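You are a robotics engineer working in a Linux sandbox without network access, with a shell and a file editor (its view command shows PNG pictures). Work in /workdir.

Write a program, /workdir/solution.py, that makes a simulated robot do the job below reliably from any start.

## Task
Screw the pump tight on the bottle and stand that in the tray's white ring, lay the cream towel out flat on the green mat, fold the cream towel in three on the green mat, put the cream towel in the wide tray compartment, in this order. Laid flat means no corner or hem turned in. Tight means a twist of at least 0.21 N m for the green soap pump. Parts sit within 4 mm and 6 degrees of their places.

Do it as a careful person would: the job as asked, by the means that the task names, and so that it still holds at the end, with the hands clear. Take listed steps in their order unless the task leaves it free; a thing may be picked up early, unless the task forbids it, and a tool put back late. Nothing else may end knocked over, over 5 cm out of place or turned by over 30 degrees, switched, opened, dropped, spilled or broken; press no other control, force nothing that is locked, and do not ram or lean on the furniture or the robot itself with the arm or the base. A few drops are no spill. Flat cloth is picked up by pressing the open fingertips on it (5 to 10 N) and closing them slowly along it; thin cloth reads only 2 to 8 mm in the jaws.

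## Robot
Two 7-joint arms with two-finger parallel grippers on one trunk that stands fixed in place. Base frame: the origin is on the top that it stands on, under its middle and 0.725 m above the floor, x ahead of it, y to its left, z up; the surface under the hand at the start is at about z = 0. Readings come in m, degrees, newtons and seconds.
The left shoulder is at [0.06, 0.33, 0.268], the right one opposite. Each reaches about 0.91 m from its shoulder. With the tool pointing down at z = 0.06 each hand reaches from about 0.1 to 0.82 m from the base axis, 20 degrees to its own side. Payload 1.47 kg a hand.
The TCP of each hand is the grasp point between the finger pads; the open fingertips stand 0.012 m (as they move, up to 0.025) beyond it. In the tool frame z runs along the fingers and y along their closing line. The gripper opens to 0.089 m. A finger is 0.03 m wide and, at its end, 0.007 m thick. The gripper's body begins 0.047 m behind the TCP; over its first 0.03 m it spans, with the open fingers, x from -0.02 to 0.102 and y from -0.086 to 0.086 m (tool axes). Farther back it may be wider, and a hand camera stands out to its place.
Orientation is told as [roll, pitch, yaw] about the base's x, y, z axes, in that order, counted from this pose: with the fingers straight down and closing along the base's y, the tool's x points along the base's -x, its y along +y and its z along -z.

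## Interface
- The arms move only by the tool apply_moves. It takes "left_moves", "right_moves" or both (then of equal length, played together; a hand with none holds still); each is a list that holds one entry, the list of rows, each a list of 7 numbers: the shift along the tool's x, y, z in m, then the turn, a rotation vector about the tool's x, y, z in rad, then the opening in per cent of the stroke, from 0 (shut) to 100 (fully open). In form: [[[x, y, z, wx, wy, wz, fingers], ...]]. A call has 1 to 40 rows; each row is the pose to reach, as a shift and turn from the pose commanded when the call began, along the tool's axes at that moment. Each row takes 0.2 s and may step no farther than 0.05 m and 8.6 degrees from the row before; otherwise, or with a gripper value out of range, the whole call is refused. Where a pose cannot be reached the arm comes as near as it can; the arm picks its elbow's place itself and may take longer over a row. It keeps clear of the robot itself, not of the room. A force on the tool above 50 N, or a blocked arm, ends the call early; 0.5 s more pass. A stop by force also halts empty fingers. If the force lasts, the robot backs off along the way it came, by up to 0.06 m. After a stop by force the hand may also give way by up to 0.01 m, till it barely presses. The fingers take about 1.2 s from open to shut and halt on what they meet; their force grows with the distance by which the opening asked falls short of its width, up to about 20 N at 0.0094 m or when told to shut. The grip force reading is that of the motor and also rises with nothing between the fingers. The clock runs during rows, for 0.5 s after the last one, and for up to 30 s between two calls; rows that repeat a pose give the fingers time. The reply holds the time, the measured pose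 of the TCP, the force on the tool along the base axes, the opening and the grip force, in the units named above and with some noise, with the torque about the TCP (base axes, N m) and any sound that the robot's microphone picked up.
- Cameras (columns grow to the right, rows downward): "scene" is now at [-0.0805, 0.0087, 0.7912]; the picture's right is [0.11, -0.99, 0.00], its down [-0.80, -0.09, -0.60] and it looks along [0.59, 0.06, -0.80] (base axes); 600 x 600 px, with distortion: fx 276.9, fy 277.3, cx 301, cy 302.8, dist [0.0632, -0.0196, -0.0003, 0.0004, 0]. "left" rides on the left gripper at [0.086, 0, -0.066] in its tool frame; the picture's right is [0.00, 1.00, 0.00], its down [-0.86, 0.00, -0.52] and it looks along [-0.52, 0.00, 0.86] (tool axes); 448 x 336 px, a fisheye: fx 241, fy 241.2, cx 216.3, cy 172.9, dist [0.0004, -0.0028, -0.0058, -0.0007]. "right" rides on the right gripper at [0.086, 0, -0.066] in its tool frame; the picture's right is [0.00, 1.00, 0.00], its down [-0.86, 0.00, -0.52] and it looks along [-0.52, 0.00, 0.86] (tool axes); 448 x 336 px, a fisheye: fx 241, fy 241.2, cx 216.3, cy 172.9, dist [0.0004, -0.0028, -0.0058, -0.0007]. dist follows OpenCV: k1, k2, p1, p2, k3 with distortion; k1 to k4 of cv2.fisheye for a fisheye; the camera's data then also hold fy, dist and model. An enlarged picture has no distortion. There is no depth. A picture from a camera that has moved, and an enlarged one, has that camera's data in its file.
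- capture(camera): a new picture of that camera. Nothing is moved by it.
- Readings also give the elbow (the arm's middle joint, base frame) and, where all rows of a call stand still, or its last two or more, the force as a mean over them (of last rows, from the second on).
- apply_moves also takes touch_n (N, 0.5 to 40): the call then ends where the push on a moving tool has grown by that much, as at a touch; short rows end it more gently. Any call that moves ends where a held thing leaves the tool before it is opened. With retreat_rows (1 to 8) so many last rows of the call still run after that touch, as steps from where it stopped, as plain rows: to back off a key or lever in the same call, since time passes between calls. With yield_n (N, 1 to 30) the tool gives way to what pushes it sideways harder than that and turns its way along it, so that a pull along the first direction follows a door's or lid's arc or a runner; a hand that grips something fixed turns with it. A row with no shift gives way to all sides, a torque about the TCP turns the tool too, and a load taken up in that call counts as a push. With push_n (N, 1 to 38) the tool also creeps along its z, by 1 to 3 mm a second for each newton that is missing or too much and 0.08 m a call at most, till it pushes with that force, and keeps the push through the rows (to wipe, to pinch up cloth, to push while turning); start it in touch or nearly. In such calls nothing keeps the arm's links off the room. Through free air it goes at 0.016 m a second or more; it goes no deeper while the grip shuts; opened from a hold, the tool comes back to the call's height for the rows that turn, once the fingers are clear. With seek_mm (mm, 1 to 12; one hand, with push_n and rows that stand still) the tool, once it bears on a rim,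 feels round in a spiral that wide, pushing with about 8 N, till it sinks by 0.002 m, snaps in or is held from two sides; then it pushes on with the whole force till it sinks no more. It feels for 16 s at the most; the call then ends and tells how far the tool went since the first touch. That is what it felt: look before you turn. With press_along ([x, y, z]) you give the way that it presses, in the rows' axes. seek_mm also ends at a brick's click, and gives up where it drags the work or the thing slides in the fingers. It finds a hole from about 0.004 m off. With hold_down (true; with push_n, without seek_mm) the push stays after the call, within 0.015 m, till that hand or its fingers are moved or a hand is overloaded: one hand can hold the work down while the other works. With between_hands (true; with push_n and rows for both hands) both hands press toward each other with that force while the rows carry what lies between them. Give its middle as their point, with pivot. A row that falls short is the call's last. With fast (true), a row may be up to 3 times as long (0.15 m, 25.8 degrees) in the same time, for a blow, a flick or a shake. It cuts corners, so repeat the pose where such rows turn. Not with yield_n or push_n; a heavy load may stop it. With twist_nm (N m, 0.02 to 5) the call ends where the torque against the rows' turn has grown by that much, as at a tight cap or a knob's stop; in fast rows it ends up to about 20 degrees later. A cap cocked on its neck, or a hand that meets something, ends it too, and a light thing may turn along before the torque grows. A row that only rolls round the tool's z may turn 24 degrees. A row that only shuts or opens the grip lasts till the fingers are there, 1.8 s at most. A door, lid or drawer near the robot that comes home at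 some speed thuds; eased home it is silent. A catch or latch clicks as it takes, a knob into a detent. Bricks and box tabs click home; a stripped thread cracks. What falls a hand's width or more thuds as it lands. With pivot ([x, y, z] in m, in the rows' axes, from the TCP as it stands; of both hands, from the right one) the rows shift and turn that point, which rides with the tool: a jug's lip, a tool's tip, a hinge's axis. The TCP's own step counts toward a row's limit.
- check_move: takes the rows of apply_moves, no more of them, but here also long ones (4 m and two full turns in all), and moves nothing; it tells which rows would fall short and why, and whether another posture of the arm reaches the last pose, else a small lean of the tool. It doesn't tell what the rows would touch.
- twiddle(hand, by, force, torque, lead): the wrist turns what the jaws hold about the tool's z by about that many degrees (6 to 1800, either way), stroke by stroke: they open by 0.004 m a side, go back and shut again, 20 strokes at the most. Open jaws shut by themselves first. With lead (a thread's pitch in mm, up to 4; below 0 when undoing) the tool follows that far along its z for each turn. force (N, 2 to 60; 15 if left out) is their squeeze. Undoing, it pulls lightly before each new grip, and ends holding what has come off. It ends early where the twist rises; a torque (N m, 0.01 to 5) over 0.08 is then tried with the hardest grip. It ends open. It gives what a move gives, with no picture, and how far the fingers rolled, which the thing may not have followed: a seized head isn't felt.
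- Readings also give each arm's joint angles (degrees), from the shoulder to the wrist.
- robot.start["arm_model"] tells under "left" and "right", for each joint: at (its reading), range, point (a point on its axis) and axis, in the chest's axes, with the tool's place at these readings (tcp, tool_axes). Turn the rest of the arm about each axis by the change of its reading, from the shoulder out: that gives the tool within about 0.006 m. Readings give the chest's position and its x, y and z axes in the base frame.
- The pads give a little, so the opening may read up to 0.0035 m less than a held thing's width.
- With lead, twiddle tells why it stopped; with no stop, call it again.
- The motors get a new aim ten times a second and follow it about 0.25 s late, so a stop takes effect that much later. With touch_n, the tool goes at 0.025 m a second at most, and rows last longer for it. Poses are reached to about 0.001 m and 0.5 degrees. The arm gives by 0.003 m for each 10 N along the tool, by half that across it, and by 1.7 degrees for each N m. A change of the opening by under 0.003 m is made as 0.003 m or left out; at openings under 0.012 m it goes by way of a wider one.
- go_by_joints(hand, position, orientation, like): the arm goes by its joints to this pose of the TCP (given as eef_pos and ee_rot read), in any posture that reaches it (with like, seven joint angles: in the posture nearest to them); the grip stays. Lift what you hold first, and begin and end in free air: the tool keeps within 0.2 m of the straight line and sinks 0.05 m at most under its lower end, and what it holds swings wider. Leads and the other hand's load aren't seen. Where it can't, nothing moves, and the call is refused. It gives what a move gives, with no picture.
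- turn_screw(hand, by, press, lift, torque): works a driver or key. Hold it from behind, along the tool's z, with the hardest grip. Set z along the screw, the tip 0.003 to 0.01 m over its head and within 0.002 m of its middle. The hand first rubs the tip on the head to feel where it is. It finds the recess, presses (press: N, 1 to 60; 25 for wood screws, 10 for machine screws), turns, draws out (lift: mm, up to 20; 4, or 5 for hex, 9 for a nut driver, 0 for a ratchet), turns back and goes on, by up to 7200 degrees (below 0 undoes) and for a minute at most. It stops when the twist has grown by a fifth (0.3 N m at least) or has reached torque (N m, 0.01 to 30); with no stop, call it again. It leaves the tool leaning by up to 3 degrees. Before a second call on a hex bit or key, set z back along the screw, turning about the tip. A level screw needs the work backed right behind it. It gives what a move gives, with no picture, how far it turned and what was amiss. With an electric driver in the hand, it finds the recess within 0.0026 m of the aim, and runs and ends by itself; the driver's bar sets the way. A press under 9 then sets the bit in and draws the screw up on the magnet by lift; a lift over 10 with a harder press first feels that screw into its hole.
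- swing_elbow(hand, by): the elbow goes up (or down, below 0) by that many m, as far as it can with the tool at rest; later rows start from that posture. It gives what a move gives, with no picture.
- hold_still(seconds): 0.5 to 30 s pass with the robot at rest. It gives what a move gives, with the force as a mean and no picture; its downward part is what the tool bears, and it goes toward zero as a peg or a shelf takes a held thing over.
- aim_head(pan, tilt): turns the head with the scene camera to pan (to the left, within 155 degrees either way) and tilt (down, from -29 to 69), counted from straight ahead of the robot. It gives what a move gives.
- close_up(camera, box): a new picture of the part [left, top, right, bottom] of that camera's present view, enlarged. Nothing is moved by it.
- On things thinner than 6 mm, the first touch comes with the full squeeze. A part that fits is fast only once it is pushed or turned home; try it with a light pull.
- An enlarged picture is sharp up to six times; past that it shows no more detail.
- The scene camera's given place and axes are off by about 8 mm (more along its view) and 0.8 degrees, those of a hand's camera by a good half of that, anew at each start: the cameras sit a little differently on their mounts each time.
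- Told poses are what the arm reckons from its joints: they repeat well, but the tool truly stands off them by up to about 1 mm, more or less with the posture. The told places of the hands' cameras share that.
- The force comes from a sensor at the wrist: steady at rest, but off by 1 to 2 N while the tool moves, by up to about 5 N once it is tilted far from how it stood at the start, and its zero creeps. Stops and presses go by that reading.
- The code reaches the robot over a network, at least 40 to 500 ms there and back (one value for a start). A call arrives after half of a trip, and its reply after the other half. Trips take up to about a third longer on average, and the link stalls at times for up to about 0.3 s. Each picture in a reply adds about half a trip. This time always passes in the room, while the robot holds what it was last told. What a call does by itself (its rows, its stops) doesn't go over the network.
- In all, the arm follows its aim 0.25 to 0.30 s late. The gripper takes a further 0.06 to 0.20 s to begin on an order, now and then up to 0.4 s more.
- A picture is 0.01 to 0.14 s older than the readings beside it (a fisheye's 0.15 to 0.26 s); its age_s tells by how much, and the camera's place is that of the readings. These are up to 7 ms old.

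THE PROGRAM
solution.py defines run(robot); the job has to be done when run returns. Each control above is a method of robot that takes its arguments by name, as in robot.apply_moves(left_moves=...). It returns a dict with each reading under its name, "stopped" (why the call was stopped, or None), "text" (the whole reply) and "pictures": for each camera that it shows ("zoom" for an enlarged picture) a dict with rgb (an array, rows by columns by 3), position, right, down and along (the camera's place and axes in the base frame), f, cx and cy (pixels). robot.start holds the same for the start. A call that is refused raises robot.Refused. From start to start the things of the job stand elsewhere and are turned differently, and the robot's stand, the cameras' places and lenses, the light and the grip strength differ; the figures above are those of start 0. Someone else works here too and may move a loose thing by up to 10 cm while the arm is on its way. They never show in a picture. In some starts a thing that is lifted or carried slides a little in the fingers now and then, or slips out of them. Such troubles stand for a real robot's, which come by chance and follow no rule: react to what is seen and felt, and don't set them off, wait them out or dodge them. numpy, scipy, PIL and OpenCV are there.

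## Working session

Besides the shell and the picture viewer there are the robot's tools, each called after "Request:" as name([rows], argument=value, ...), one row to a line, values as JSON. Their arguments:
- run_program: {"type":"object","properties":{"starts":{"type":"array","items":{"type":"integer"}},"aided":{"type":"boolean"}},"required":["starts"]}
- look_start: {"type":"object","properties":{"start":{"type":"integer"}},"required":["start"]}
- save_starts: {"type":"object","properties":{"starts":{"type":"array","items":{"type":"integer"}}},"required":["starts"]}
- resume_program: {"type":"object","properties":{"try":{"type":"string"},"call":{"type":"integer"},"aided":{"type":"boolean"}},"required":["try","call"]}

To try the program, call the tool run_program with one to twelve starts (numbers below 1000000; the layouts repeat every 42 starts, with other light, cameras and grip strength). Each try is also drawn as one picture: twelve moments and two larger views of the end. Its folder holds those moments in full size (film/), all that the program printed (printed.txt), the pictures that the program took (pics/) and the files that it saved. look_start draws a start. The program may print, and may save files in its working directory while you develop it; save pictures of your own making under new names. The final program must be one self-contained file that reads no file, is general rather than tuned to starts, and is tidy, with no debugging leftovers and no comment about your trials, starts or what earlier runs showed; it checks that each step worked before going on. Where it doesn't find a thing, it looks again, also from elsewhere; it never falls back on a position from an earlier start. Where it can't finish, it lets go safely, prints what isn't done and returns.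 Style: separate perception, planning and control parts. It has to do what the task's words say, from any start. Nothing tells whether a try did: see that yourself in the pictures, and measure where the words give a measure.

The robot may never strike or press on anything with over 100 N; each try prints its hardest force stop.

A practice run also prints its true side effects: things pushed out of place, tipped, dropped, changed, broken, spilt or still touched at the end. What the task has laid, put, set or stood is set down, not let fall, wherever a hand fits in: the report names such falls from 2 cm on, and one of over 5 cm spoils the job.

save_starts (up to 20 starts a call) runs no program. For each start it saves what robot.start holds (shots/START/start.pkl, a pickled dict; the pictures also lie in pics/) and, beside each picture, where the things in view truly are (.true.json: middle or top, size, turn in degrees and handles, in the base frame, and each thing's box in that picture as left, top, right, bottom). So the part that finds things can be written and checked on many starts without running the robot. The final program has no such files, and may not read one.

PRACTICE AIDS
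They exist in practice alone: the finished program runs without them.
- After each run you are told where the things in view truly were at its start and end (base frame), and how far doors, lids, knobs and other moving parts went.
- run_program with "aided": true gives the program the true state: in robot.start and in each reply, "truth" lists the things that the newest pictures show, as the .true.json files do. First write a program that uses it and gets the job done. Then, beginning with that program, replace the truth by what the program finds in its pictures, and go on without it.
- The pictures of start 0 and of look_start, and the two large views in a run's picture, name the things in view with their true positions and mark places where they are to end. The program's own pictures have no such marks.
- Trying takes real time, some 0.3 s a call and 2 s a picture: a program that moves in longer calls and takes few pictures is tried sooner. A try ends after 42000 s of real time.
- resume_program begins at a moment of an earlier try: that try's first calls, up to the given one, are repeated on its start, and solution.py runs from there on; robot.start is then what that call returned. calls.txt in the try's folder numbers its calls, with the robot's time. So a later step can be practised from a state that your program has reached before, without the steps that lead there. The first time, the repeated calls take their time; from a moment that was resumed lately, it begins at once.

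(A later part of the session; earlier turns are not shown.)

```bash
cd /workdir; grep -v -E "go_by|STATE" runs/017_start0/log.txt | cut -c1-260 | sed -n 12,90p
```

```text
#21 apply  t=34.7/103 r p=[0.3241,0.1362,0.3316] r=[-0.1,17.1,165.1] F=[0.5,0.6,-0.5] T=[-0.09,0.05,-0.04] g=0.0888/0.0
#22 capture {'camera': 'right'}
#24 apply  t=39.4/114 r p=[0.3681,0.0588,0.3317] r=[-0.1,17.1,-104.8] F=[0.1,0.4,-0.5] T=[-0.04,0.01,0.0] g=0.0888/0.0
#25 capture {'camera': 'right'}
SURVEY mat  -0.4   0.2   0.0 tray   1.6  -1.4  -0.1 true ring [ 0.6099 -0.3098  0.    ]
ENTER find_ring ()
#28 apply  t=50.5/150 r p=[0.5015,-0.2059,0.2717] r=[-0.2,17.0,180.0] F=[0.3,0.2,-0.5] T=[-0.03,0.02,-0.02] g=0.0888/0.1
#29 close_up {'camera': 'right', 'box': [93, 0, 341, 247]}
ENTER find_circles (.,[ 0.5646 -0.2054  0.005 ],0.16,((0.029,0.0045,0.007)))
LEAVE find_circles ([ 0.6093 -0.3125  0.005 ],1.122)
LEAVE find_ring None
    TRUE collar [ 0.6286 -0.1612  0.02  ] stem [0.1045 0.9945 0.    ] tilt 90 yaw -6.0 | bottle [0.5, -0.164, 0.051] 0 77.0
#31 apply  t=53.0/156 r p=[0.5016,-0.2059,0.2717] r=[-0.1,17.0,180.0] F=[0.2,0.2,-0.8] T=[-0.02,0.0,-0.01] g=0.0888/0.1
#32 capture {'camera': 'right'}
#33 close_up {'camera': 'right', 'box': [129, 19, 224, 114]}
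ENTER fit_pump ((.),Pump(c=[ 0.6289 -0.1619  0.0195],stem=[0. 1. 0.],noz=-0,m=0.00),(0.005,0.001,0.005,4,10,25))
LEAVE fit_pump Pump(c=[ 0.627  -0.1626  0.0195],stem=[ 0.1254  0.9916 -0.0305],noz=-8,m=0.91)
ENTER fit_pump ((.),Pump(c=[ 0.6257 -0.1606  0.0195],stem=[0.2588 0.9659 0.    ],noz=-15,m=0.00),(0.005,0.001,0.005,4,10,25))
LEAVE fit_pump Pump(c=[ 0.627  -0.1628  0.0189],stem=[0.1259 0.992  0.0047],noz=-7,m=0.91)
ENTER fit_pump ((.),Pump(c=[ 0.6163 -0.1615  0.096 ],stem=[0. 0. 1.],noz=-135,m=0.00),(0.005,0.005,0.002,2,2,20))
LEAVE fit_pump Pump(c=[ 0.6165 -0.1623  0.095 ],stem=[-0.0334  0.1056  0.9939],noz=-128,m=0.14)
ENTER fit_pump ((.),Pump(c=[ 0.6149 -0.1607  0.096 ],stem=[0. 0. 1.],noz=-105,m=0.00),(0.005,0.005,0.002,2,2,20))
LEAVE fit_pump Pump(c=[ 0.6157 -0.1596  0.0956],stem=[-0.0294  0.0147  0.9995],noz=-109,m=0.08)
ENTER find_bottle ()
#35 apply  t=56.3/166 r p=[0.4998,-0.2069,0.2716] r=[-0.1,17.0,180.0] F=[0.3,0.5,-0.5] T=[-0.06,0.03,-0.03] g=0.0888/0.1
#36 close_up {'camera': 'right', 'box': [98, 0, 336, 237]}
ENTER find_circles (.,[ 0.5626 -0.2066  0.005 ],0.17,((0.0116,0.0035,0.091),(0.0205,0.005,0.004)))
LEAVE find_circles ([ 0.5007 -0.1654  0.005 ],0.496)
#38 apply  t=59.0/173 r p=[0.4373,-0.1655,0.2475] r=[-0.1,17.0,180.0] F=[0.2,0.6,-0.6] T=[-0.08,0.01,-0.03] g=0.0888/0.1
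#39 close_up {'camera': 'right', 'box': [182, 77, 252, 147]}
ENTER find_circles (.,[ 0.5007 -0.1654  0.005 ],0.018,((0.0116,0.0035,0.091)))
LEAVE find_circles ([ 0.4986 -0.1646  0.005 ],0.5342)
LEAVE find_bottle None
    TRUE collar [ 0.6286 -0.1612  0.02  ] stem [0.1045 0.9945 0.    ] tilt 90 yaw -6.0 | bottle [0.5, -0.164, 0.051] 0 77.0
ENTER pick (Pump(c=[ 0.627  -0.1626  0.0195],stem=[ 0.1254  0.9916 -0.0305],noz=-8,m=0.91))
#40 apply  t=61.4/179 r p=[0.4372,-0.1655,0.2475] r=[-0.1,17.0,180.0] F=[0.1,0.7,-0.6] T=[-0.09,-0.01,-0.03] g=0.0622/0.0
#42 apply  t=65.1/187 r p=[0.628,-0.1554,0.143] r=[-0.1,-21.8,-97.3] F=[-0.2,-0.1,0.4] T=[0.05,-0.03,0.01] g=0.0622/0.0
#43 close_up {'camera': 'right', 'box': [162, 29, 272, 139]}
ENTER fit_pump ((.),Pump(c=[ 0.627  -0.1626  0.0195],stem=[ 0.1254  0.9916 -0.0305],noz=-8,m=0.91),(0.005,0.0015,0.005,2,8,12))
LEAVE fit_pump Pump(c=[ 0.6292 -0.1628  0.0197],stem=[0.1083 0.9941 0.0055],noz=-6,m=0.95)
#44 apply  t=67.3/192 r p=[0.6274,-0.1551,0.0818] r=[0.3,-21.8,-97.0] F=[0.0,-0.2,0.4] T=[0.06,0.0,0.0] g=0.0622/0.0
#45 close_up {'camera': 'right', 'box': [147, 70, 296, 218]}
ENTER fit_pump ((.,.),Pump(c=[ 0.6292 -0.1628  0.0197],stem=[0.1083 0.9941 0.0055],noz=-6,m=0.95),(0.005,0.0015,0.005,2,8,12))
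LEAVE fit_pump Pump(c=[ 0.6291 -0.1622  0.0207],stem=[0.1105 0.9938 0.0155],noz=-6,m=0.94)
#46 apply  t=69.4/198 r p=[0.6305,-0.155,0.0855] r=[0.2,-19.0,-96.4] F=[0.0,-0.2,0.5] T=[0.06,-0.01,0.0] g=0.0529/0.0
#47 apply {'touch_n': 6} t=72.2/203 r p=[0.6291,-0.1558,0.0339] r=[-0.4,-19.2,-96.3] F=[-0.2,-0.3,0.6] T=[0.08,-0.02,0.01] g=0.0529/0.0
#48 apply  t=73.7/207 r p=[0.63,-0.1555,0.0347] r=[-0.2,-19.1,-96.4] F=[1.2,-0.5,2.1] T=[0.08,-0.07,0.0] g=0.0289/20.1
#49 close_up {'camera': 'right', 'box': [126, 133, 309, 317]}
ENTER fit_pump ((.),Pump(c=[ 0.6292 -0.1622  0.0207],stem=[0.1105 0.9938 0.0155],noz=-6,m=0.00),(0.003,0.004,0.003,5,5,10))
LEAVE fit_pump Pump(c=[ 0.6304 -0.1593  0.0223],stem=[0.1033 0.9941 0.033 ],noz=-5,m=0.91)
#50 apply  t=76.5/217 r p=[0.6288,-0.156,0.1993] r=[-0.1,-19.0,-96.3] F=[-0.1,-0.5,0.0] T=[0.07,-0.02,0.0] g=0.0289/19.9
LEAVE pick right
    TRUE collar [ 0.6276 -0.1622  0.185 ] stem [0.1045 0.9945 0.    ] tilt 90 yaw -6.0 | bottle [0.5, -0.164, 0.051] 0 77.0
ENTER insert (right)
#52 apply  t=81.7/234 r p=[0.5018,-0.1781,0.2121] r=[-1.5,70.0,-76.7] F=[-2.0,-1.0,-1.5] T=[0.23,-0.06,-0.31] g=0.0289/20.2
ENTER check_hold (right)
#53 close_up {'camera': 'right', 'box': [126, 133, 309, 317]}
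ENTER fit_pump ((.),Pump(c=[ 0.4995 -0.166   0.2081],stem=[ 0.004  -0.0169  0.9998],noz=30,m=0.00),(0.003,0.004,0.003,5,5,10))
LEAVE fit_pump Pump(c=[ 0.4991 -0.165   0.209 ],stem=[ 0.0257 -0.0862  0.9959],noz=27,m=0.79)
LEAVE check_hold None
    TRUE collar [ 0.498 -0.167  0.206] stem [0. 0. 1.] tilt 1 yaw 30.0 | bottle [0.5, -0.164, 0.051] 0 77.0
#54 close_up {'camera': 'right', 'box': [181, 248, 256, 323]}
ENTER find_circles (.,[ 0.4986 -0.1646  0.005 ],0.018,((0.0116,0.0035,0.091)))
LEAVE find_circles ([ 0.5014 -0.1655  0.005 ],0.5053)
#55 apply  t=83.6/242 r p=[0.5055,-0.1793,0.2123] r=[1.0,65.8,-73.7] F=[-1.8,-1.0,-1.5] T=[0.25,-0.07,-0.28] g=0.0289/19.5
#56 apply {'touch_n': 3.5} t=86.0/248 r p=[0.5058,-0.1795,0.1837] r=[1.2,65.9,-73.6] F=[-2.3,-1.2,-0.2] T=[0.26,-0.06,-0.32] g=0.0289/19.8
      >> ["stopped in row 8 (right hand): the force on the tool changed by as much as was asked; the commanded pose now lies on the row's line, as far along as the tool got"]
#57 apply  t=88.0/256 r p=[0.5054,-0.1793,0.2621] r=[0.1,65.9,-74.7] F=[-1.8,-1.0,-1.6] T=[0.25,-0.06,-0.29] g=0.0289/20.0
#59 apply  t=91.3/267 r p=[0.5015,-0.1797,0.2127] r=[1.0,65.8,-89.0] F=[-1.8,-0.7,-1.8] T=[0.28,-0.11,-0.25] g=0.0289/20.2
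ENTER check_hold (right)
#60 close_up {'camera': 'right', 'box': [125, 132, 310, 317]}
ENTER fit_pump ((.),Pump(c=[ 0.5022 -0.1667  0.2086],stem=[-0.0131 -0.0167  0.9998],noz=12,m=0.00),(0.003,0.004,0.003,5,5,10))
LEAVE fit_pump Pump(c=[ 0.5027 -0.1667  0.2089],stem=[-0.0231 -0.0289  0.9993],noz=12,m=0.87)
LEAVE check_hold None
    TRUE collar [ 0.502 -0.171  0.206] stem [0. 0. 1.] tilt 5 yaw 15.0 | bottle [0.5, -0.164, 0.051] 0 77.0
#61 close_up {'camera': 'right', 'box': [179, 239, 253, 314]}
ENTER find_circles (.,[ 0.5014 -0.1655  0.005 ],0.018,((0.0116,0.0035,0.091)))
LEAVE find_circles ([ 0.5005 -0.1685  0.005 ],0.2166)
#62 apply  t=93.8/278 r p=[0.502,-0.1794,0.2618] r=[0.2,66.0,-89.5] F=[-1.8,-0.6,-1.7] T=[0.25,-0.11,-0.24] g=0.0289/19.6
```

```bash
cd /workdir; cat tile.py | head -20; python3 - <<'EOF'
import cv2,numpy as np
fs=['runs/017_start0/p%03d.png'%i for i in (49,53,54,60,61)]
ims=[cv2.resize(cv2.imread(f),(336,336)) for f in fs]
cv2.imwrite('v/a.png',np.hstack(ims))
print(cv2.imread(fs[0]).shape)
EOF
for s in 2 11 29; do echo == $s; grep -E "TRUE|LEAVE (fit_pump|find_circles|press)|ENTER (insert|check|press)|RAISE|stopped" runs/017_start$s/log.txt | cut -c1-200 | sed -n 9,45p; done
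```

```text
import sys,cv2,numpy as np
# tile.py out cols height files...
out,cols,H=sys.argv[1],int(sys.argv[2]),int(sys.argv[3])
ims=[]
for f in sys.argv[4:]:
    im=cv2.imread(f)
    if im is None: continue
    im=cv2.resize(im,(round(im.shape[1]*H/im.shape[0]),H),interpolation=cv2.INTER_AREA if H<im.shape[0] else cv2.INTER_CUBIC)
    cv2.putText(im,f.split('/')[-1][:-4],(4,14),0,0.5,(0,255,255),1)
    ims.append(im)
rows=[np.hstack(ims[i:i+cols]) for i in range(0,len(ims),cols)]
W=max(r.shape[1] for r in rows)
cv2.imwrite(out,np.vstack([np.pad(r,((0,0),(0,W-r.shape[1]),(0,0))) for r in rows]))
(448, 448, 3)
== 2
LEAVE find_circles ([ 0.377 -0.256  0.005],0.3925)
LEAVE find_circles ([ 0.3758 -0.2562  0.005 ],0.5187)
    TRUE collar [ 0.3859 -0.3844  0.02  ] stem [ 0.9976 -0.0698  0.    ] tilt 90 yaw -94.0 | bottle [0.378, -0.256, 0.051] 0 -10.0
LEAVE fit_pump Pump(c=[ 0.3824 -0.3845  0.0193],stem=[ 0.998  -0.0587 -0.0241],noz=-94,m=0.92)
LEAVE fit_pump Pump(c=[ 0.3831 -0.3848  0.0205],stem=[ 0.998  -0.0616 -0.0119],noz=-94,m=0.89)
LEAVE fit_pump Pump(c=[ 0.3792 -0.3876  0.0177],stem=[0.9936 0.0363 0.1071],noz=-86,m=0.70)
    TRUE collar [ 0.385  -0.3848  0.185 ] stem [ 0.9986 -0.0523  0.    ] tilt 89 yaw -93.0 | bottle [0.378, -0.256, 0.051] 0 -10.0
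ENTER insert (right)
ENTER check_hold (right)
LEAVE fit_pump Pump(c=[ 0.3782 -0.2483  0.2009],stem=[0.1778 0.1166 0.9771],noz=55,m=0.60)
    TRUE collar [ 0.375 -0.255  0.208] stem [0. 0. 1.] tilt 1 yaw 49.0 | bottle [0.378, -0.256, 0.051] 0 -10.0
LEAVE find_circles ([ 0.3799 -0.2575  0.005 ],0.4926)
      >> ["stopped in row 16 (right hand): the force on the tool changed by as much as was asked; the commanded pose now lies on the row's line, as far along as the tool got"]
ENTER check_hold (right)
LEAVE fit_pump Pump(c=[ 0.3783 -0.2576  0.2034],stem=[ 0.0499 -0.3371  0.9402],noz=71,m=0.78)
    TRUE collar [ 0.379 -0.25   0.209] stem [0. 0. 1.] tilt 20 yaw 78.0 | bottle [0.376, -0.26, 0.051] 0 -11.0
LEAVE find_circles ([ 0.3979 -0.2707  0.005 ],0.03299)
LEAVE find_circles ([ 0.3767 -0.261   0.005 ],0.3055)
LEAVE find_circles ([ 0.3782 -0.2598  0.005 ],0.522)
    TRUE collar [ 0.3962 -0.3087  0.213 ] stem [-0.6691  0.7431  0.    ] tilt 51 yaw 42.0 | bottle [0.376, -0.26, 0.051] 0 -11.0
ENTER check_hold (right)
LEAVE fit_pump Pump(c=[ 0.38   -0.2558  0.2053],stem=[ 0.0185 -0.2337  0.9721],noz=60,m=0.64)
    TRUE collar [ 0.38  -0.254  0.206] stem [0. 0. 1.] tilt 9 yaw 64.0 | bottle [0.376, -0.26, 0.051] 0 -11.0
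LEAVE find_circles ([ 0.3863 -0.271   0.005 ],0.04839)
LEAVE find_circles ([ 0.3769 -0.2608  0.005 ],0.2972)
LEAVE find_circles ([ 0.3785 -0.2599  0.005 ],0.5179)
    TRUE collar [ 0.3962 -0.3077  0.213 ] stem [-0.6691  0.7431  0.    ] tilt 51 yaw 42.0 | bottle [0.376, -0.26, 0.051] 0 -11.0
ENTER check_hold (right)
LEAVE fit_pump Pump(c=[ 0.3788 -0.2568  0.2023],stem=[ 0.0325 -0.1486  0.9884],noz=61,m=0.78)
    TRUE collar [ 0.379 -0.257  0.202] stem [0. 0. 1.] tilt 4 yaw 64.0 | bottle [0.376, -0.26, 0.051] 0 -11.0
LEAVE find_circles ([ 0.3784 -0.2613  0.005 ],0.4588)
      >> ["stopped in row 7 (right hand): the force on the tool changed by as much as was asked; the commanded pose now lies on the row's line, as far along as the tool got"]
ENTER check_hold (right)
LEAVE fit_pump Pump(c=[ 0.3786 -0.2586  0.2029],stem=[ 0.0337 -0.152   0.9878],noz=61,m=0.78)
    TRUE collar [ 0.379 -0.258  0.202] stem [0. 0. 1.] tilt 4 yaw 64.0 | bottle [0.376, -0.26, 0.051] 0 -11.0
LEAVE find_circles ([ 0.3782 -0.2614  0.005 ],0.4252)
      >> ["stopped in row 7 (right hand): the force on the tool changed by as much as was asked; the commanded pose now lies on the row's line, as far along as the tool got"]
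== 11
    TRUE collar [0.18   0.0642 0.02  ] stem [-0.9994  0.0349  0.    ] tilt 90 yaw 88.0 | bottle [0.191, -0.063, 0.051] 0 171.0
LEAVE fit_pump Pump(c=[0.1832 0.0656 0.0196],stem=[-0.9989  0.0438  0.0179],noz=88,m=0.93)
LEAVE fit_pump Pump(c=[0.1824 0.0656 0.0211],stem=[-0.9989  0.044   0.0186],noz=88,m=0.93)
LEAVE fit_pump Pump(c=[0.1828 0.0672 0.022 ],stem=[-0.9942  0.1066  0.0143],noz=84,m=0.56)
    TRUE collar [0.18   0.0652 0.185 ] stem [-0.9994  0.0349  0.    ] tilt 90 yaw 88.0 | bottle [0.191, -0.063, 0.051] 0 171.0
ENTER insert (left)
ENTER check_hold (left)
LEAVE fit_pump Pump(c=[ 0.1903 -0.0635  0.2089],stem=[0.0341 0.0146 0.9993],noz=152,m=0.92)
    TRUE collar [ 0.189 -0.065  0.207] stem [0. 0. 1.] tilt 0 yaw 156.0 | bottle [0.191, -0.063, 0.051] 0 171.0
LEAVE find_circles ([ 0.194  -0.0611  0.005 ],0.3598)
      >> ["stopped in row 7 (left hand): the force on the tool changed by as much as was asked; the commanded pose now lies on the row's line, as far along as the tool got"]
ENTER check_hold (left)
LEAVE fit_pump Pump(c=[ 0.1936 -0.0593  0.2057],stem=[-0.017   0.0722  0.9972],noz=137,m=0.92)
    TRUE collar [ 0.195 -0.062  0.203] stem [0. 0. 1.] tilt 5 yaw 141.0 | bottle [0.191, -0.063, 0.051] 0 171.0
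LEAVE find_circles ([ 0.1946 -0.061   0.005 ],0.3335)
      >> ["stopped in row 7 (left hand): the force on the tool changed by as much as was asked; the commanded pose now lies on the row's line, as far along as the tool got"]
ENTER check_hold (left)
LEAVE fit_pump Pump(c=[ 0.1947 -0.0592  0.2053],stem=[-0.0253  0.071   0.9972],noz=137,m=0.92)
    TRUE collar [ 0.196 -0.062  0.203] stem [0. 0. 1.] tilt 5 yaw 141.0 | bottle [0.192, -0.063, 0.051] 0 171.0
LEAVE find_circles ([ 0.1949 -0.0613  0.005 ],0.2999)
      >> ["stopped in row 7 (left hand): the force on the tool changed by as much as was asked; the commanded pose now lies on the row's line, as far along as the tool got"]
ENTER check_hold (left)
LEAVE fit_pump Pump(c=[ 0.1953 -0.0595  0.2053],stem=[-0.0289  0.0611  0.9977],noz=137,m=0.92)
    TRUE collar [ 0.197 -0.062  0.203] stem [0. 0. 1.] tilt 5 yaw 140.0 | bottle [0.191, -0.063, 0.051] 0 171.0
LEAVE find_circles ([ 0.1946 -0.0605  0.005 ],0.2811)
      >> ["stopped in row 19 (left hand): the force on the tool changed by as much as was asked; the commanded pose now lies on the row's line, as far along as the tool got"]
ENTER check_hold (left)
LEAVE fit_pump Pump(c=[ 0.194  -0.0585  0.2054],stem=[-0.0099  0.0685  0.9976],noz=137,m=0.92)
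    TRUE collar [ 0.195 -0.061  0.203] stem [0. 0. 1.] tilt 5 yaw 141.0 | bottle [0.192, -0.064, 0.051] 0 171.0
LEAVE find_circles ([ 0.1952 -0.0613  0.005 ],0.2789)
      >> ["stopped in row 7 (left hand): the force on the tool changed by as much as was asked; the commanded pose now lies on the row's line, as far along as the tool got"]
RAISE insert Failure('the pump does not go into the bottle')
== 29
    TRUE collar [ 0.3271 -0.4444  0.02  ] stem [-0.9976 -0.0698  0.    ] tilt 90 yaw 94.0 | bottle [0.354, -0.57, 0.051] 0 178.0
LEAVE fit_pump Pump(c=[ 0.3291 -0.4418  0.0178],stem=[-0.9969 -0.0789  0.008 ],noz=95,m=0.94)
LEAVE fit_pump Pump(c=[ 0.329  -0.4418  0.0183],stem=[-0.9964 -0.0838  0.0135],noz=95,m=0.93)
LEAVE fit_pump Pump(c=[ 0.3261 -0.4404  0.0211],stem=[-0.9948 -0.0947  0.0379],noz=96,m=0.90)
    TRUE collar [ 0.3272 -0.4416  0.187 ] stem [-0.9945 -0.1045  0.    ] tilt 89 yaw 96.0 | bottle [0.354, -0.57, 0.051] 0 178.0
ENTER insert (right)
ENTER check_hold (right)
LEAVE fit_pump Pump(c=[ 0.3513 -0.5672  0.2072],stem=[0.0085 0.0434 0.999 ],noz=-164,m=0.89)
    TRUE collar [ 0.354 -0.569  0.206] stem [0. 0. 1.] tilt 0 yaw -159.0 | bottle [0.354, -0.57, 0.051] 0 178.0
LEAVE find_circles ([ 0.353  -0.5639  0.005 ],0.2691)
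      >> ["stopped in row 8 (right hand): the force on the tool changed by as much as was asked; the commanded pose now lies on the row's line, as far along as the tool got"]
ENTER check_hold (right)
LEAVE fit_pump Pump(c=[ 0.3503 -0.5598  0.2078],stem=[0.0149 0.0546 0.9984],noz=-164,m=0.89)
    TRUE collar [ 0.353 -0.562  0.206] stem [0. 0. 1.] tilt 0 yaw -159.0 | bottle [0.354, -0.57, 0.051] 0 178.0
LEAVE find_circles ([ 0.3525 -0.5634  0.005 ],0.2695)
      >> ["stopped in row 8 (right hand): the force on the tool changed by as much as was asked; the commanded pose now lies on the row's line, as far along as the tool got"]
ENTER check_hold (right)
LEAVE fit_pump Pump(c=[ 0.3501 -0.5587  0.2082],stem=[0.0199 0.0469 0.9987],noz=-164,m=0.89)
    TRUE collar [ 0.352 -0.561  0.207] stem [0. 0. 1.] tilt 0 yaw -159.0 | bottle [0.354, -0.57, 0.051] 0 177.0
LEAVE find_circles ([ 0.3524 -0.563   0.005 ],0.2564)
      >> ["stopped in row 8 (right hand): the force on the tool changed by as much as was asked; the commanded pose now lies on the row's line, as far along as the tool got"]
ENTER check_hold (right)
LEAVE fit_pump Pump(c=[ 0.35   -0.5592  0.2082],stem=[0.0114 0.0516 0.9986],noz=-165,m=0.89)
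    TRUE collar [ 0.352 -0.561  0.207] stem [0. 0. 1.] tilt 0 yaw -159.0 | bottle [0.354, -0.57, 0.051] 0 177.0
LEAVE find_circles ([ 0.3522 -0.5645  0.005 ],0.2558)
      >> ["stopped in row 8 (right hand): the force on the tool changed by as much as was asked; the commanded pose now lies on the row's line, as far along as the tool got"]
ENTER check_hold (right)
LEAVE fit_pump Pump(c=[ 0.35   -0.5599  0.2081],stem=[0.0114 0.0434 0.999 ],noz=-165,m=0.89)
    TRUE collar [ 0.352 -0.562  0.206] stem [0. 0. 1.] tilt 0 yaw -159.0 | bottle [0.354, -0.57, 0.051] 0 177.0
LEAVE find_circles ([ 0.3527 -0.5634  0.005 ],0.267)
      >> ["stopped in row 8 (right hand): the force on the tool changed by as much as was asked; the commanded pose now lies on the row's line, as far along as the tool got"]
RAISE insert Failure('the pump does not go into the bottle')
```

View /workdir/v/a.png

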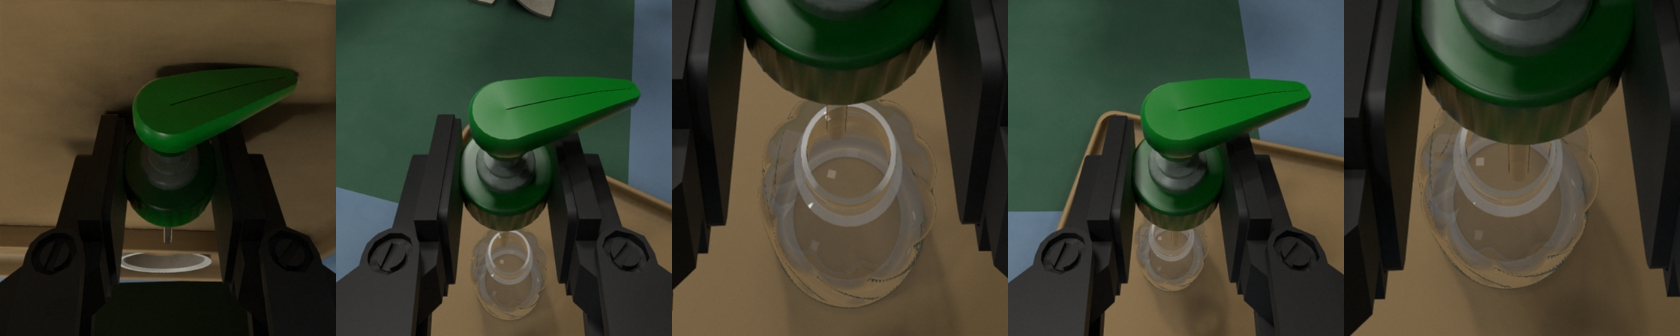

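```bash
cd /workdir; grep -v -E "STATE|ENTER (fit|find_c|twist)|close_up" runs/017_start1/log.txt | cut -c1-215 | sed -n '/ENTER insert/,$p' | awk '!/TRUE/ || NR%3==0' | head -130
```

```text
ENTER insert (right)
#51 go_by  t=73.5/210 r p=[0.5918,-0.1484,0.2629] r=[-0.3,70.2,164.9] F=[0.8,-0.9,-0.6] T=[0.04,0.01,0.1] g=0.0288/28.4
#52 apply  t=75.1/214 r p=[0.5918,-0.1487,0.2122] r=[-0.2,70.2,164.5] F=[1.0,-0.7,-0.6] T=[0.03,0.01,0.06] g=0.0288/28.2
ENTER check_hold (right)
LEAVE fit_pump Pump(c=[ 0.6039 -0.1527  0.2077],stem=[-0.0421  0.0033  0.9991],noz=-88,m=0.90)
LEAVE check_hold None
LEAVE find_circles ([ 0.6018 -0.1491  0.005 ],0.3483)
#55 apply  t=76.2/220 r p=[0.5885,-0.1462,0.2133] r=[-0.2,70.3,165.0] F=[1.0,-0.9,-0.6] T=[0.05,0.01,0.1] g=0.0288/28.3
#56 apply {'touch_n': 3.5} t=80.6/233 r p=[0.5887,-0.1454,0.1182] r=[-0.3,70.2,164.9] F=[0.8,-0.8,-0.5] T=[0.05,0.01,0.09] g=0.0288/27.5
ENTER press (right,[..],[ 0.6018 -0.1491  0.1055])
#57 apply {'touch_n': 6} t=82.5/239 r p=[0.5895,-0.1452,0.1124] r=[-0.1,70.6,164.6] F=[0.8,-0.7,0.7] T=[0.05,0.04,0.08] g=0.0288/28.1
      >> ["stopped in row 6 (right hand): the force on the tool changed by as much as was asked; the commanded pose now lies on the row's line, as far along as the tool got"]
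LEAVE press [ 0.6028 -0.1488  0.1048]
    TRUE collar [ 0.604 -0.151  0.106] stem [0. 0. 1.] tilt 0 yaw -85.0 | bottle [0.606, -0.15, 0.051] 0 -104.0
ENTER press (right,[..],[ 0.6013 -0.1493  0.1055])
#58 apply {'touch_n': 6} t=84.2/245 r p=[0.588,-0.146,0.1126] r=[-0.8,70.1,164.4] F=[1.2,-0.3,0.8] T=[0.03,-0.05,0.06] g=0.0288/28.0
      >> ["stopped in row 6 (right hand): the force on the tool changed by as much as was asked; the commanded pose now lies on the row's line, as far along as the tool got"]
LEAVE press [ 0.6013 -0.1495  0.1049]
ENTER press (right,[..],[ 0.6013 -0.1481  0.1055])
#59 apply {'touch_n': 6} t=86.0/250 r p=[0.5876,-0.1446,0.1128] r=[-0.3,70.6,164.8] F=[1.2,-0.7,0.7] T=[0.05,-0.04,0.08] g=0.0288/27.7
      >> ["stopped in row 6 (right hand): the force on the tool changed by as much as was asked; the commanded pose now lies on the row's line, as far along as the tool got"]
LEAVE press [ 0.6009 -0.1481  0.1052]
ENTER press (right,[..],[ 0.6025 -0.1503  0.1055])
#60 apply {'touch_n': 6} t=87.6/257 r p=[0.5893,-0.1466,0.1128] r=[0.9,69.7,165.5] F=[0.9,-0.7,0.3] T=[0.05,0.0,0.11] g=0.0288/27.7
      >> ["stopped in row 6 (right hand): the force on the tool changed by as much as was asked; the commanded pose now lies on the row's line, as far along as the tool got"]
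LEAVE press [ 0.6025 -0.1503  0.105 ]
    TRUE collar [ 0.603 -0.153  0.106] stem [0. 0. 1.] tilt 1 yaw -85.0 | bottle [0.606, -0.15, 0.051] 0 -104.0
ENTER press (right,[..],[ 0.6023 -0.1476  0.1055])
#61 apply {'touch_n': 6} t=89.3/262 r p=[0.5895,-0.1435,0.1124] r=[0.1,70.5,165.2] F=[0.8,-0.9,-0.6] T=[0.03,-0.01,0.09] g=0.0288/27.3
      >> ["stopped in row 6 (right hand): the force on the tool changed by as much as was asked; the commanded pose now lies on the row's line, as far along as the tool got"]
LEAVE press [ 0.6028 -0.147   0.1048]
ENTER press (right,[..],[ 0.6    -0.1496  0.1055])
#62 apply {'touch_n': 6} t=91.1/267 r p=[0.5865,-0.1463,0.1131] r=[-0.9,70.5,164.2] F=[1.4,-0.7,0.8] T=[0.06,-0.06,0.11] g=0.0288/28.1
      >> ["stopped in row 6 (right hand): the force on the tool changed by as much as was asked; the commanded pose now lies on the row's line, as far along as the tool got"]
LEAVE press [ 0.5998 -0.1498  0.1055]
ENTER press (right,[..],[ 0.6013 -0.1511  0.1055])
#63 apply {'touch_n': 6} t=92.8/273 r p=[0.5878,-0.1473,0.113] r=[-0.8,70.3,164.3] F=[0.9,-0.2,1.3] T=[0.06,-0.05,0.1] g=0.0288/27.6
      >> ["stopped in row 6 (right hand): the force on the tool changed by as much as was asked; the commanded pose now lies on the row's line, as far along as the tool got"]
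LEAVE press [ 0.6011 -0.1508  0.1053]
    TRUE collar [ 0.602 -0.153  0.106] stem [0. 0. 1.] tilt 0 yaw -85.0 | bottle [0.605, -0.151, 0.051] 1 -104.0
ENTER press (right,[..],[ 0.604  -0.1496  0.1055])
#64 apply {'touch_n': 6} t=94.4/278 r p=[0.59,-0.1466,0.1126] r=[0.8,69.9,165.9] F=[0.9,-0.7,0.0] T=[0.05,0.02,0.09] g=0.0288/27.4
      >> ["stopped in row 6 (right hand): the force on the tool changed by as much as was asked; the commanded pose now lies on the row's line, as far along as the tool got"]
LEAVE press [ 0.6032 -0.1501  0.1048]
ENTER press (right,[..],[ 0.6018 -0.1476  0.1055])
#65 apply {'touch_n': 6} t=96.2/283 r p=[0.589,-0.1438,0.1123] r=[0.1,70.1,165.1] F=[0.9,-0.9,-0.6] T=[0.04,0.0,0.1] g=0.0288/28.3
      >> ["stopped in row 6 (right hand): the force on the tool changed by as much as was asked; the commanded pose now lies on the row's line, as far along as the tool got"]
LEAVE press [ 0.6023 -0.1474  0.1046]
ENTER press (right,[..],[ 0.5998 -0.1483  0.1055])
#66 apply {'touch_n': 6} t=98.0/290 r p=[0.5869,-0.1448,0.113] r=[-0.9,70.5,164.1] F=[1.1,-0.6,0.6] T=[0.04,-0.08,0.11] g=0.0288/28.5
      >> ["stopped in row 6 (right hand): the force on the tool changed by as much as was asked; the commanded pose now lies on the row's line, as far along as the tool got"]
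LEAVE press [ 0.6002 -0.1483  0.1054]
    TRUE collar [ 0.601 -0.15   0.106] stem [0. 0. 1.] tilt 0 yaw -85.0 | bottle [0.605, -0.151, 0.051] 1 -104.0
ENTER press (right,[..],[ 0.604  -0.1486  0.1055])
#67 apply {'touch_n': 6} t=99.8/296 r p=[0.5902,-0.1455,0.1122] r=[-0.1,70.1,164.7] F=[0.8,-0.7,-0.5] T=[0.04,0.01,0.07] g=0.0288/27.5
      >> ["stopped in row 6 (right hand): the force on the tool changed by as much as was asked; the commanded pose now lies on the row's line, as far along as the tool got"]
LEAVE press [ 0.6035 -0.1491  0.1045]
ENTER press (right,[..],[ 0.6008 -0.1468  0.1055])
#68 apply {'touch_n': 6} t=101.5/301 r p=[0.5878,-0.143,0.1127] r=[0.4,70.3,165.2] F=[1.1,-0.9,0.4] T=[0.04,-0.02,0.08] g=0.0288/28.0
      >> ["stopped in row 6 (right hand): the force on the tool changed by as much as was asked; the commanded pose now lies on the row's line, as far along as the tool got"]
LEAVE press [ 0.6011 -0.1466  0.105 ]
ENTER press (right,[..],[ 0.604  -0.1478  0.1055])
#69 apply {'touch_n': 6} t=103.2/307 r p=[0.5902,-0.1439,0.1124] r=[0.3,70.4,165.6] F=[0.6,-0.9,0.0] T=[0.04,-0.01,0.11] g=0.0288/27.6
      >> ["stopped in row 6 (right hand): the force on the tool changed by as much as was asked; the commanded pose now lies on the row's line, as far along as the tool got"]
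LEAVE press [ 0.6035 -0.1474  0.1047]
    TRUE collar [ 0.605 -0.15   0.106] stem [0. 0. 1.] tilt 1 yaw -85.0 | bottle [0.606, -0.15, 0.051] 0 -104.0
ENTER press (right,[..],[ 0.6023 -0.1516  0.1055])
#70 apply {'touch_n': 6} t=105.1/313 r p=[0.5887,-0.1474,0.1126] r=[-0.9,69.8,164.0] F=[1.0,-0.6,0.3] T=[0.04,-0.04,0.11] g=0.0288/28.0
      >> ["stopped in row 7 (right hand): the force on the tool changed by as much as was asked; the commanded pose now lies on the row's line, as far along as the tool got"]
LEAVE press [ 0.6019 -0.1509  0.1048]
ENTER press (right,[..],[ 0.6018 -0.1486  0.1055])
#71 apply {'touch_n': 6} t=106.8/318 r p=[0.5886,-0.1454,0.1125] r=[-0.3,70.7,164.6] F=[0.6,-1.1,-0.1] T=[0.06,-0.03,0.16] g=0.0288/27.8
      >> ["stopped in row 6 (right hand): the force on the tool changed by as much as was asked; the commanded pose now lies on the row's line, as far along as the tool got"]
LEAVE press [ 0.6019 -0.149   0.1049]
ENTER press (right,[..],[ 0.599  -0.1486  0.1055])
#72 apply {'touch_n': 6} t=108.6/324 r p=[0.5862,-0.145,0.1128] r=[0.4,70.4,165.5] F=[1.2,-1.0,0.5] T=[0.04,-0.07,0.11] g=0.0288/27.9
      >> ["stopped in row 6 (right hand): the force on the tool changed by as much as was asked; the commanded pose now lies on the row's line, as far along as the tool got"]
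LEAVE press [ 0.5995 -0.1486  0.1051]
    TRUE collar [ 0.601 -0.151  0.106] stem [0. 0. 1.] tilt 1 yaw -85.0 | bottle [0.605, -0.15, 0.051] 1 -103.0
ENTER press (right,[..],[ 0.6045 -0.1488  0.1055])
#73 apply {'touch_n': 6} t=110.8/331 r p=[0.5904,-0.1457,0.1058] r=[0.5,70.1,165.5] F=[0.5,-1.2,0.1] T=[0.04,0.01,0.1] g=0.0288/28.7
      >> ["stopped in row 8 (right hand): the force on the tool changed by as much as was asked; the commanded pose now lies on the row's line, as far along as the tool got"]
LEAVE press [ 0.6037 -0.1493  0.0981]
#74 apply  t=113.1/338 r p=[0.5937,-0.1389,0.1061] r=[0.0,70.0,134.9] F=[0.6,-1.1,2.4] T=[-0.06,-0.09,0.01] g=0.0288/27.7
LEAVE insert None
ENTER hand_over (right)
#75 apply  t=115.0/345 l p=[0.3615,0.3298,0.3992] r=[0.0,0.1,179.9] F=[0.1,0.3,-0.3] T=[-0.05,0.02,-0.01] g=0.0889/0.0
#76 go_by  t=117.8/354 l p=[0.6292,-0.0519,0.3598] r=[37.9,-89.8,-143.1] F=[1.0,0.6,-1.3] T=[-0.17,0.03,-0.13] g=0.0889/0.0
#77 go_by  t=119.0/358 l p=[0.6295,-0.0517,0.184] r=[-139.8,-90.0,34.7] F=[1.4,0.2,-1.7] T=[-0.23,0.05,-0.21] g=0.0889/0.1
#78 apply  t=122.0/368 r p=[0.5901,-0.147,0.2472] r=[0.4,70.0,170.2] F=[0.7,-0.9,-0.8] T=[0.04,-0.02,0.11] g=0.0288/28.2
ENTER check_hold (right)
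LEAVE fit_pump Pump(c=[ 0.6018 -0.1508  0.2426],stem=[-0.037   0.0132  0.9992],noz=-83,m=0.90)
LEAVE check_hold None
#80 apply  t=123.0/373 r p=[0.5902,-0.1456,0.2472] r=[0.4,70.0,170.2] F=[0.9,-0.9,-0.9] T=[0.04,-0.01,0.09] g=0.0288/27.5
#81 apply  t=124.6/378 l p=[0.6049,-0.1454,0.1848] r=[-60.4,-90.0,-44.4] F=[1.5,0.4,-1.2] T=[-0.16,0.04,-0.21] g=0.0889/0.0
#82 apply  t=127.7/389 l p=[0.6049,-0.1446,0.1845] r=[-16.2,-89.7,-88.4] F=[3.9,0.0,-1.5] T=[-0.14,0.05,-0.16] g=0.0473/24.7
#83 apply  t=129.7/395 r p=[0.5904,-0.1461,0.247] r=[-0.6,70.0,169.3] F=[0.6,-0.9,-0.4] T=[0.05,0.0,0.11] g=0.0889/0.1
#84 apply  t=130.9/400 r p=[0.5201,-0.1338,0.2473] r=[-1.0,70.5,169.2] F=[0.7,-0.9,-0.3] T=[0.05,0.03,0.12] g=0.0889/0.0
LEAVE hand_over Pump(c=[ 0.6041 -0.148   0.239 ],stem=[0. 0. 1.],noz=-90,m=0.00)
    TRUE collar [ 0.604 -0.15   0.24 ] stem [0. 0. 1.] tilt 0 yaw -80.0 | bottle [0.603, -0.15, 0.192] 0 -93.0
ENTER take_from_above (right,Pump(c=[ 0.6041 -0.148   0.239 ],stem=[0. 0. 1.],noz=-90,m=0.00))
#85 go_by  t=135.8/420 r p=[0.6044,-0.1485,0.3552] r=[0.0,-0.1,-89.7] F=[-0.5,0.1,-0.1] T=[-0.02,-0.08,0.0] g=0.0889/0.1
#86 apply  t=136.8/423 r p=[0.6032,-0.1473,0.355] r=[0.0,-0.2,-89.7] F=[-0.5,-0.1,0.0] T=[0.02,-0.08,0.0] g=0.0889/0.1
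#88 apply  t=138.4/430 r p=[0.6048,-0.1477,0.2901] r=[0.1,0.3,-89.7] F=[-0.4,0.2,-0.3] T=[-0.01,-0.06,0.0] g=0.0889/0.0
LEAVE fit_pump Pump(c=[ 0.6053 -0.1544  0.2393],stem=[-0.0031 -0.0527  0.9986],noz=-128,m=0.83)
#90 apply  t=140.7/441 r p=[0.6047,-0.1543,0.2553] r=[-0.1,0.0,-127.5] F=[-0.5,0.2,0.0] T=[-0.04,-0.08,0.01] g=0.0889/0.2
LEAVE take_from_above None
ENTER tighten (right)
#91 hold_ {'seconds': 0.8} t=142.0/445 l p=[0.6044,-0.1455,0.1843] r=[-40.6,-90.0,-64.1] F=[1.4,0.4,-1.4] T=[-0.18,0.04,-0.19] g=0.0469/24.8
#91 hold_ {'seconds': 0.8} t=142.0/445 r p=[0.6049,-0.1548,0.2555] r=[-0.1,0.0,-127.5] F=[-0.2,0.2,0.0] T=[-0.03,-0.04,0.0] g=0.0889/0.0
#92 apply  t=144.4/454 r p=[0.6038,-0.1536,0.2553] r=[-0.3,0.0,-127.4] F=[-2.8,1.5,0.5] T=[0.04,0.0,-0.01] g=0.0288/27.5
#93 apply {'twist_nm': 0.15} t=150.0/489 r p=[0.6036,-0.1522,0.2529] r=[1.0,-0.1,52.6] F=[-2.5,2.1,1.4] T=[0.28,0.43,0.04] g=0.0284/27.8
#94 apply  t=151.8/502 r p=[0.605,-0.1547,0.2531] r=[0.1,0.0,52.5] F=[-0.1,0.1,-0.1] T=[-0.01,-0.01,0.01] g=0.0889/0.1
#95 apply  t=154.2/519 r p=[0.605,-0.1539,0.2533] r=[0.0,-0.2,-127.2] F=[-0.5,-0.1,0.2] T=[0.01,-0.09,0.01] g=0.0889/0.1
#96 hold_ {'seconds': 0.8} t=155.5/528 l p=[0.6048,-0.145,0.1842] r=[-133.7,-90.0,29.0] F=[1.5,0.4,-1.7] T=[-0.22,0.04,-0.21] g=0.0469/24.8
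#96 hold_ {'seconds': 0.8} t=155.5/528 r p=[0.6052,-0.1543,0.2533] r=[0.0,-0.2,-127.5] F=[-0.3,0.0,0.1] T=[-0.01,-0.06,0.0] g=0.0889/0.1
#97 apply  t=157.9/543 r p=[0.6039,-0.1524,0.2533] r=[-0.2,-0.2,-127.4] F=[-2.8,1.8,0.5] T=[-0.01,0.03,0.0] g=0.0288/28.0
#98 apply {'twist_nm': 0.15} t=163.7/586 r p=[0.6041,-0.1516,0.2515] r=[1.0,0.0,52.8] F=[-2.2,2.7,1.0] T=[0.36,0.35,0.03] g=0.0288/27.6
#99 apply  t=165.5/603 r p=[0.6053,-0.1546,0.2506] r=[0.1,-0.1,52.4] F=[-0.2,0.3,0.0] T=[-0.04,-0.03,0.01] g=0.0884/0.1
#100 apply  t=167.9/617 r p=[0.6051,-0.1545,0.2513] r=[-0.2,0.1,-127.4] F=[-0.3,0.1,0.0] T=[-0.01,-0.03,0.0] g=0.0884/0.0
#101 hold_ {'seconds': 0.8} t=169.2/625 l p=[0.6048,-0.1452,0.1844] r=[-132.6,-90.0,28.0] F=[1.6,0.3,-1.4] T=[-0.18,0.03,-0.23] g=0.0469/24.4
#101 hold_ {'seconds': 0.8} t=169.2/625 r p=[0.6052,-0.1545,0.2514] r=[-0.3,0.1,-127.7] F=[-0.2,0.1,-0.1] T=[-0.01,-0.02,0.0] g=0.0884/0.0
#102 apply  t=171.6/639 r p=[0.6039,-0.1524,0.2513] r=[-0.5,0.1,-127.5] F=[-3.1,1.7,0.8] T=[0.04,0.04,0.01] g=0.0288/27.3
#103 apply {'twist_nm': 0.15} t=176.4/691 r p=[0.6038,-0.1515,0.2498] r=[0.6,-0.5,77.6] F=[0.2,0.2,0.1] T=[-0.04,-0.04,-0.21] g=0.0288/28.1
      >> ['stopped in row 22 (right hand): the torque grew by the amount asked; the commanded pose is now the measured one']
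#104 apply  t=177.4/701 r p=[0.6034,-0.1511,0.2497] r=[0.6,-0.4,74.5] F=[-0.3,-0.3,0.1] T=[-0.02,-0.03,0.23] g=0.0288/27.7
#105 hold_ {'seconds': 0.6} t=178.6/712 l p=[0.6051,-0.1456,0.184] r=[135.8,-90.0,119.2] F=[1.6,0.9,-1.6] T=[-0.23,0.01,-0.45] g=0.0469/24.3
#105 hold_ {'seconds': 0.6} t=178.6/712 r p=[0.6034,-0.1511,0.2497] r=[0.6,-0.4,74.5] F=[-0.3,-0.3,0.2] T=[-0.03,-0.02,0.23] g=0.0288/27.6
LEAVE twist 0.34
#106 apply  t=179.5/721 r p=[0.6033,-0.1512,0.2497] r=[0.7,-0.4,70.4] F=[-0.2,-0.1,0.0] T=[-0.01,-0.04,0.3] g=0.0288/27.6
```

```bash
cd /workdir; grep -v -E "STATE|ENTER (fit|find_c|twist)|close_up" runs/017_start12/log.txt | cut -c1-315 | sed -n '/ENTER pick/,$p' | head -24; grep -n -B2 -A1 "above 50\|exceed\| N " runs/017_start12/log.txt | cut -c1-300 | head -20
```

```text
ENTER pick (Pump(c=[ 0.2297 -0.296   0.019 ],stem=[-0.9591 -0.283  -0.0076],noz=106,m=0.90))
#39 go_by  t=57.8/181 r p=[0.3614,-0.3303,0.3987] r=[-0.2,0.0,179.9] F=[0.1,0.0,0.0] T=[0.0,0.01,-0.01] g=0.0888/0.0
#40 apply  t=59.0/184 l p=[0.3618,0.3296,0.3987] r=[0.0,0.0,179.9] F=[0.1,-0.1,-0.1] T=[0.01,0.01,0.0] g=0.0619/0.1
#41 go_by  t=61.3/189 l p=[0.3364,-0.213,0.2182] r=[0.4,-1.0,44.3] F=[-0.4,0.5,0.1] T=[-0.06,-0.06,0.0] g=0.0619/0.0
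      >> ['the left wrist leant on something, up to 18 N', 'stops so far: 1, the hardest at 54 N', 'stopped (right hand): the force on the tool passed its limit at 54 N (the readings are from after the stop); the commanded pose is now the measured one']
#42 go_by  t=63.7/194 l p=[0.3614,0.3303,0.399] r=[0.2,0.0,-179.9] F=[0.3,0.1,0.1] T=[0.0,0.03,0.0] g=0.0619/0.1
      >> ['stops so far: 1, the hardest at 54 N']
#43 go_by  t=66.2/200 l p=[0.2269,-0.2971,0.1427] r=[0.3,-0.4,16.4] F=[-0.9,0.4,0.1] T=[-0.06,-0.12,0.0] g=0.0619/0.1
      >> ['stops so far: 1, the hardest at 54 N']
#44 apply  t=67.2/202 l p=[0.2284,-0.2964,0.1442] r=[-0.5,-0.4,16.5] F=[-0.2,0.1,-0.1] T=[-0.01,-0.03,0.0] g=0.0619/0.1
      >> ['stops so far: 1, the hardest at 54 N']
LEAVE fit_pump Pump(c=[ 0.2312 -0.2987  0.0195],stem=[-0.9554 -0.2946 -0.0201],noz=107,m=0.93)
#46 apply  t=68.5/206 l p=[0.2282,-0.2955,0.1364] r=[-0.3,-0.4,16.5] F=[0.0,-0.3,-0.5] T=[0.06,-0.01,-0.02] g=0.0619/0.0
      >> ['left hand out of reach, approached as far as the arm can: row 1 (row 1: the arm would meet the other arm; short by 0.013 m and 0.0 degrees)', 'stops so far: 1, the hardest at 54 N']
RAISE pick Mishap('a pose was out of reach')
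#47 apply  t=70.5/210 l p=[0.2283,-0.296,0.1365] r=[-0.2,-0.4,16.4] F=[0.0,0.0,-0.3] T=[0.01,0.0,0.0] g=0.0888/0.2
      >> ['stops so far: 1, the hardest at 54 N']
#48 apply  t=71.4/212 l p=[0.2277,-0.295,0.1622] r=[-0.2,-0.4,16.4] F=[0.0,-0.1,-0.4] T=[0.02,0.01,0.01] g=0.0888/0.1
      >> ['left hand out of reach, approached as far as the arm can: row 1 (row 1: the arm would meet the other arm; short by 0.004 m and 0.0 degrees)', 'stops so far: 1, the hardest at 54 N']
#49 apply  t=74.1/218 r p=[0.3609,-0.3338,0.3983] r=[0.1,-0.1,179.8] F=[0.0,0.3,-0.1] T=[-0.03,-0.01,-0.01] g=0.0888/0.2
      >> ['stops so far: 1, the hardest at 54 N']
ENTER find_ring ()
#50 go_by  t=76.7/225 l p=[0.3617,0.33,0.3988] r=[-0.1,0.1,-180.0] F=[0.4,-0.2,-0.3] T=[0.04,0.06,0.0] g=0.0888/0.1
      >> ['stops so far: 1, the hardest at 54 N']
63-#40 apply  t=59.0/184 l p=[0.3618,0.3296,0.3987] r=[0.0,0.0,179.9] F=[0.1,-0.1,-0.1] T=[0.01,0.01,0.0] g=0.0619/0.1
64-#41 go_by  t=61.3/189 l p=[0.3364,-0.213,0.2182] r=[0.4,-1.0,44.3] F=[-0.4,0.5,0.1] T=[-0.06,-0.06,0.0] g=0.0619/0.0
65:      >> ['the left wrist leant on something, up to 18 N', 'stops so far: 1, the hardest at 54 N', 'stopped (right hand): the force on the tool passed its limit at 54 N (the readings are from after the stop); the commanded pose is now the measured one']
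66-#42 go_by  t=63.7/194 l p=[0.3614,0.3303,0.399] r=[0.2,0.0,-179.9] F=[0.3,0.1,0.1] T=[0.0,0.03,0.0] g=0.0619/0.1
--
131-      >> ['stops so far: 1, the hardest at 54 N']
132-#66 go_by  t=96.7/278 l p=[0.3469,-0.1921,0.2029] r=[2.1,-4.5,46.8] F=[0.1,0.1,0.4] T=[-0.01,0.01,-0.01] g=0.0616/0.2
133:      >> ['the left wrist leant on something, up to 19 N', 'stops so far: 2, the hardest at 58 N', 'stopped (right hand): the force on the tool passed its limit at 58 N (the readings are from after the stop) (hand on the other arm); the commanded pose is now the measure']
134-#67 go_by  t=99.0/283 l p=[0.3618,0.3302,0.3983] r=[0.0,0.1,-179.9] F=[0.1,0.1,0.1] T=[0.0,0.02,0.0] g=0.0616/0.1
--
329-      >> ['stops so far: 2, the hardest at 58 N']
330-#139 go_by  t=195.2/587 l p=[0.3544,-0.2137,0.2417] r=[-2.7,-2.8,40.9] F=[-2.4,0.0,11.0] T=[-0.08,-0.21,0.04] g=0.0627/0.4
331:      >> ['stops so far: 3, the hardest at 58 N', 'stopped (right hand): the force on the tool passed its limit at 50 N (the readings are from after the stop); the commanded pose is now the measured one']
332-#140 go_by  t=197.7/600 l p=[0.3616,0.3302,0.3986] r=[0.1,0.1,-179.9] F=[-0.1,-0.3,-0.3] T=[0.06,-0.03,-0.01] g=0.0627/0.0
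```

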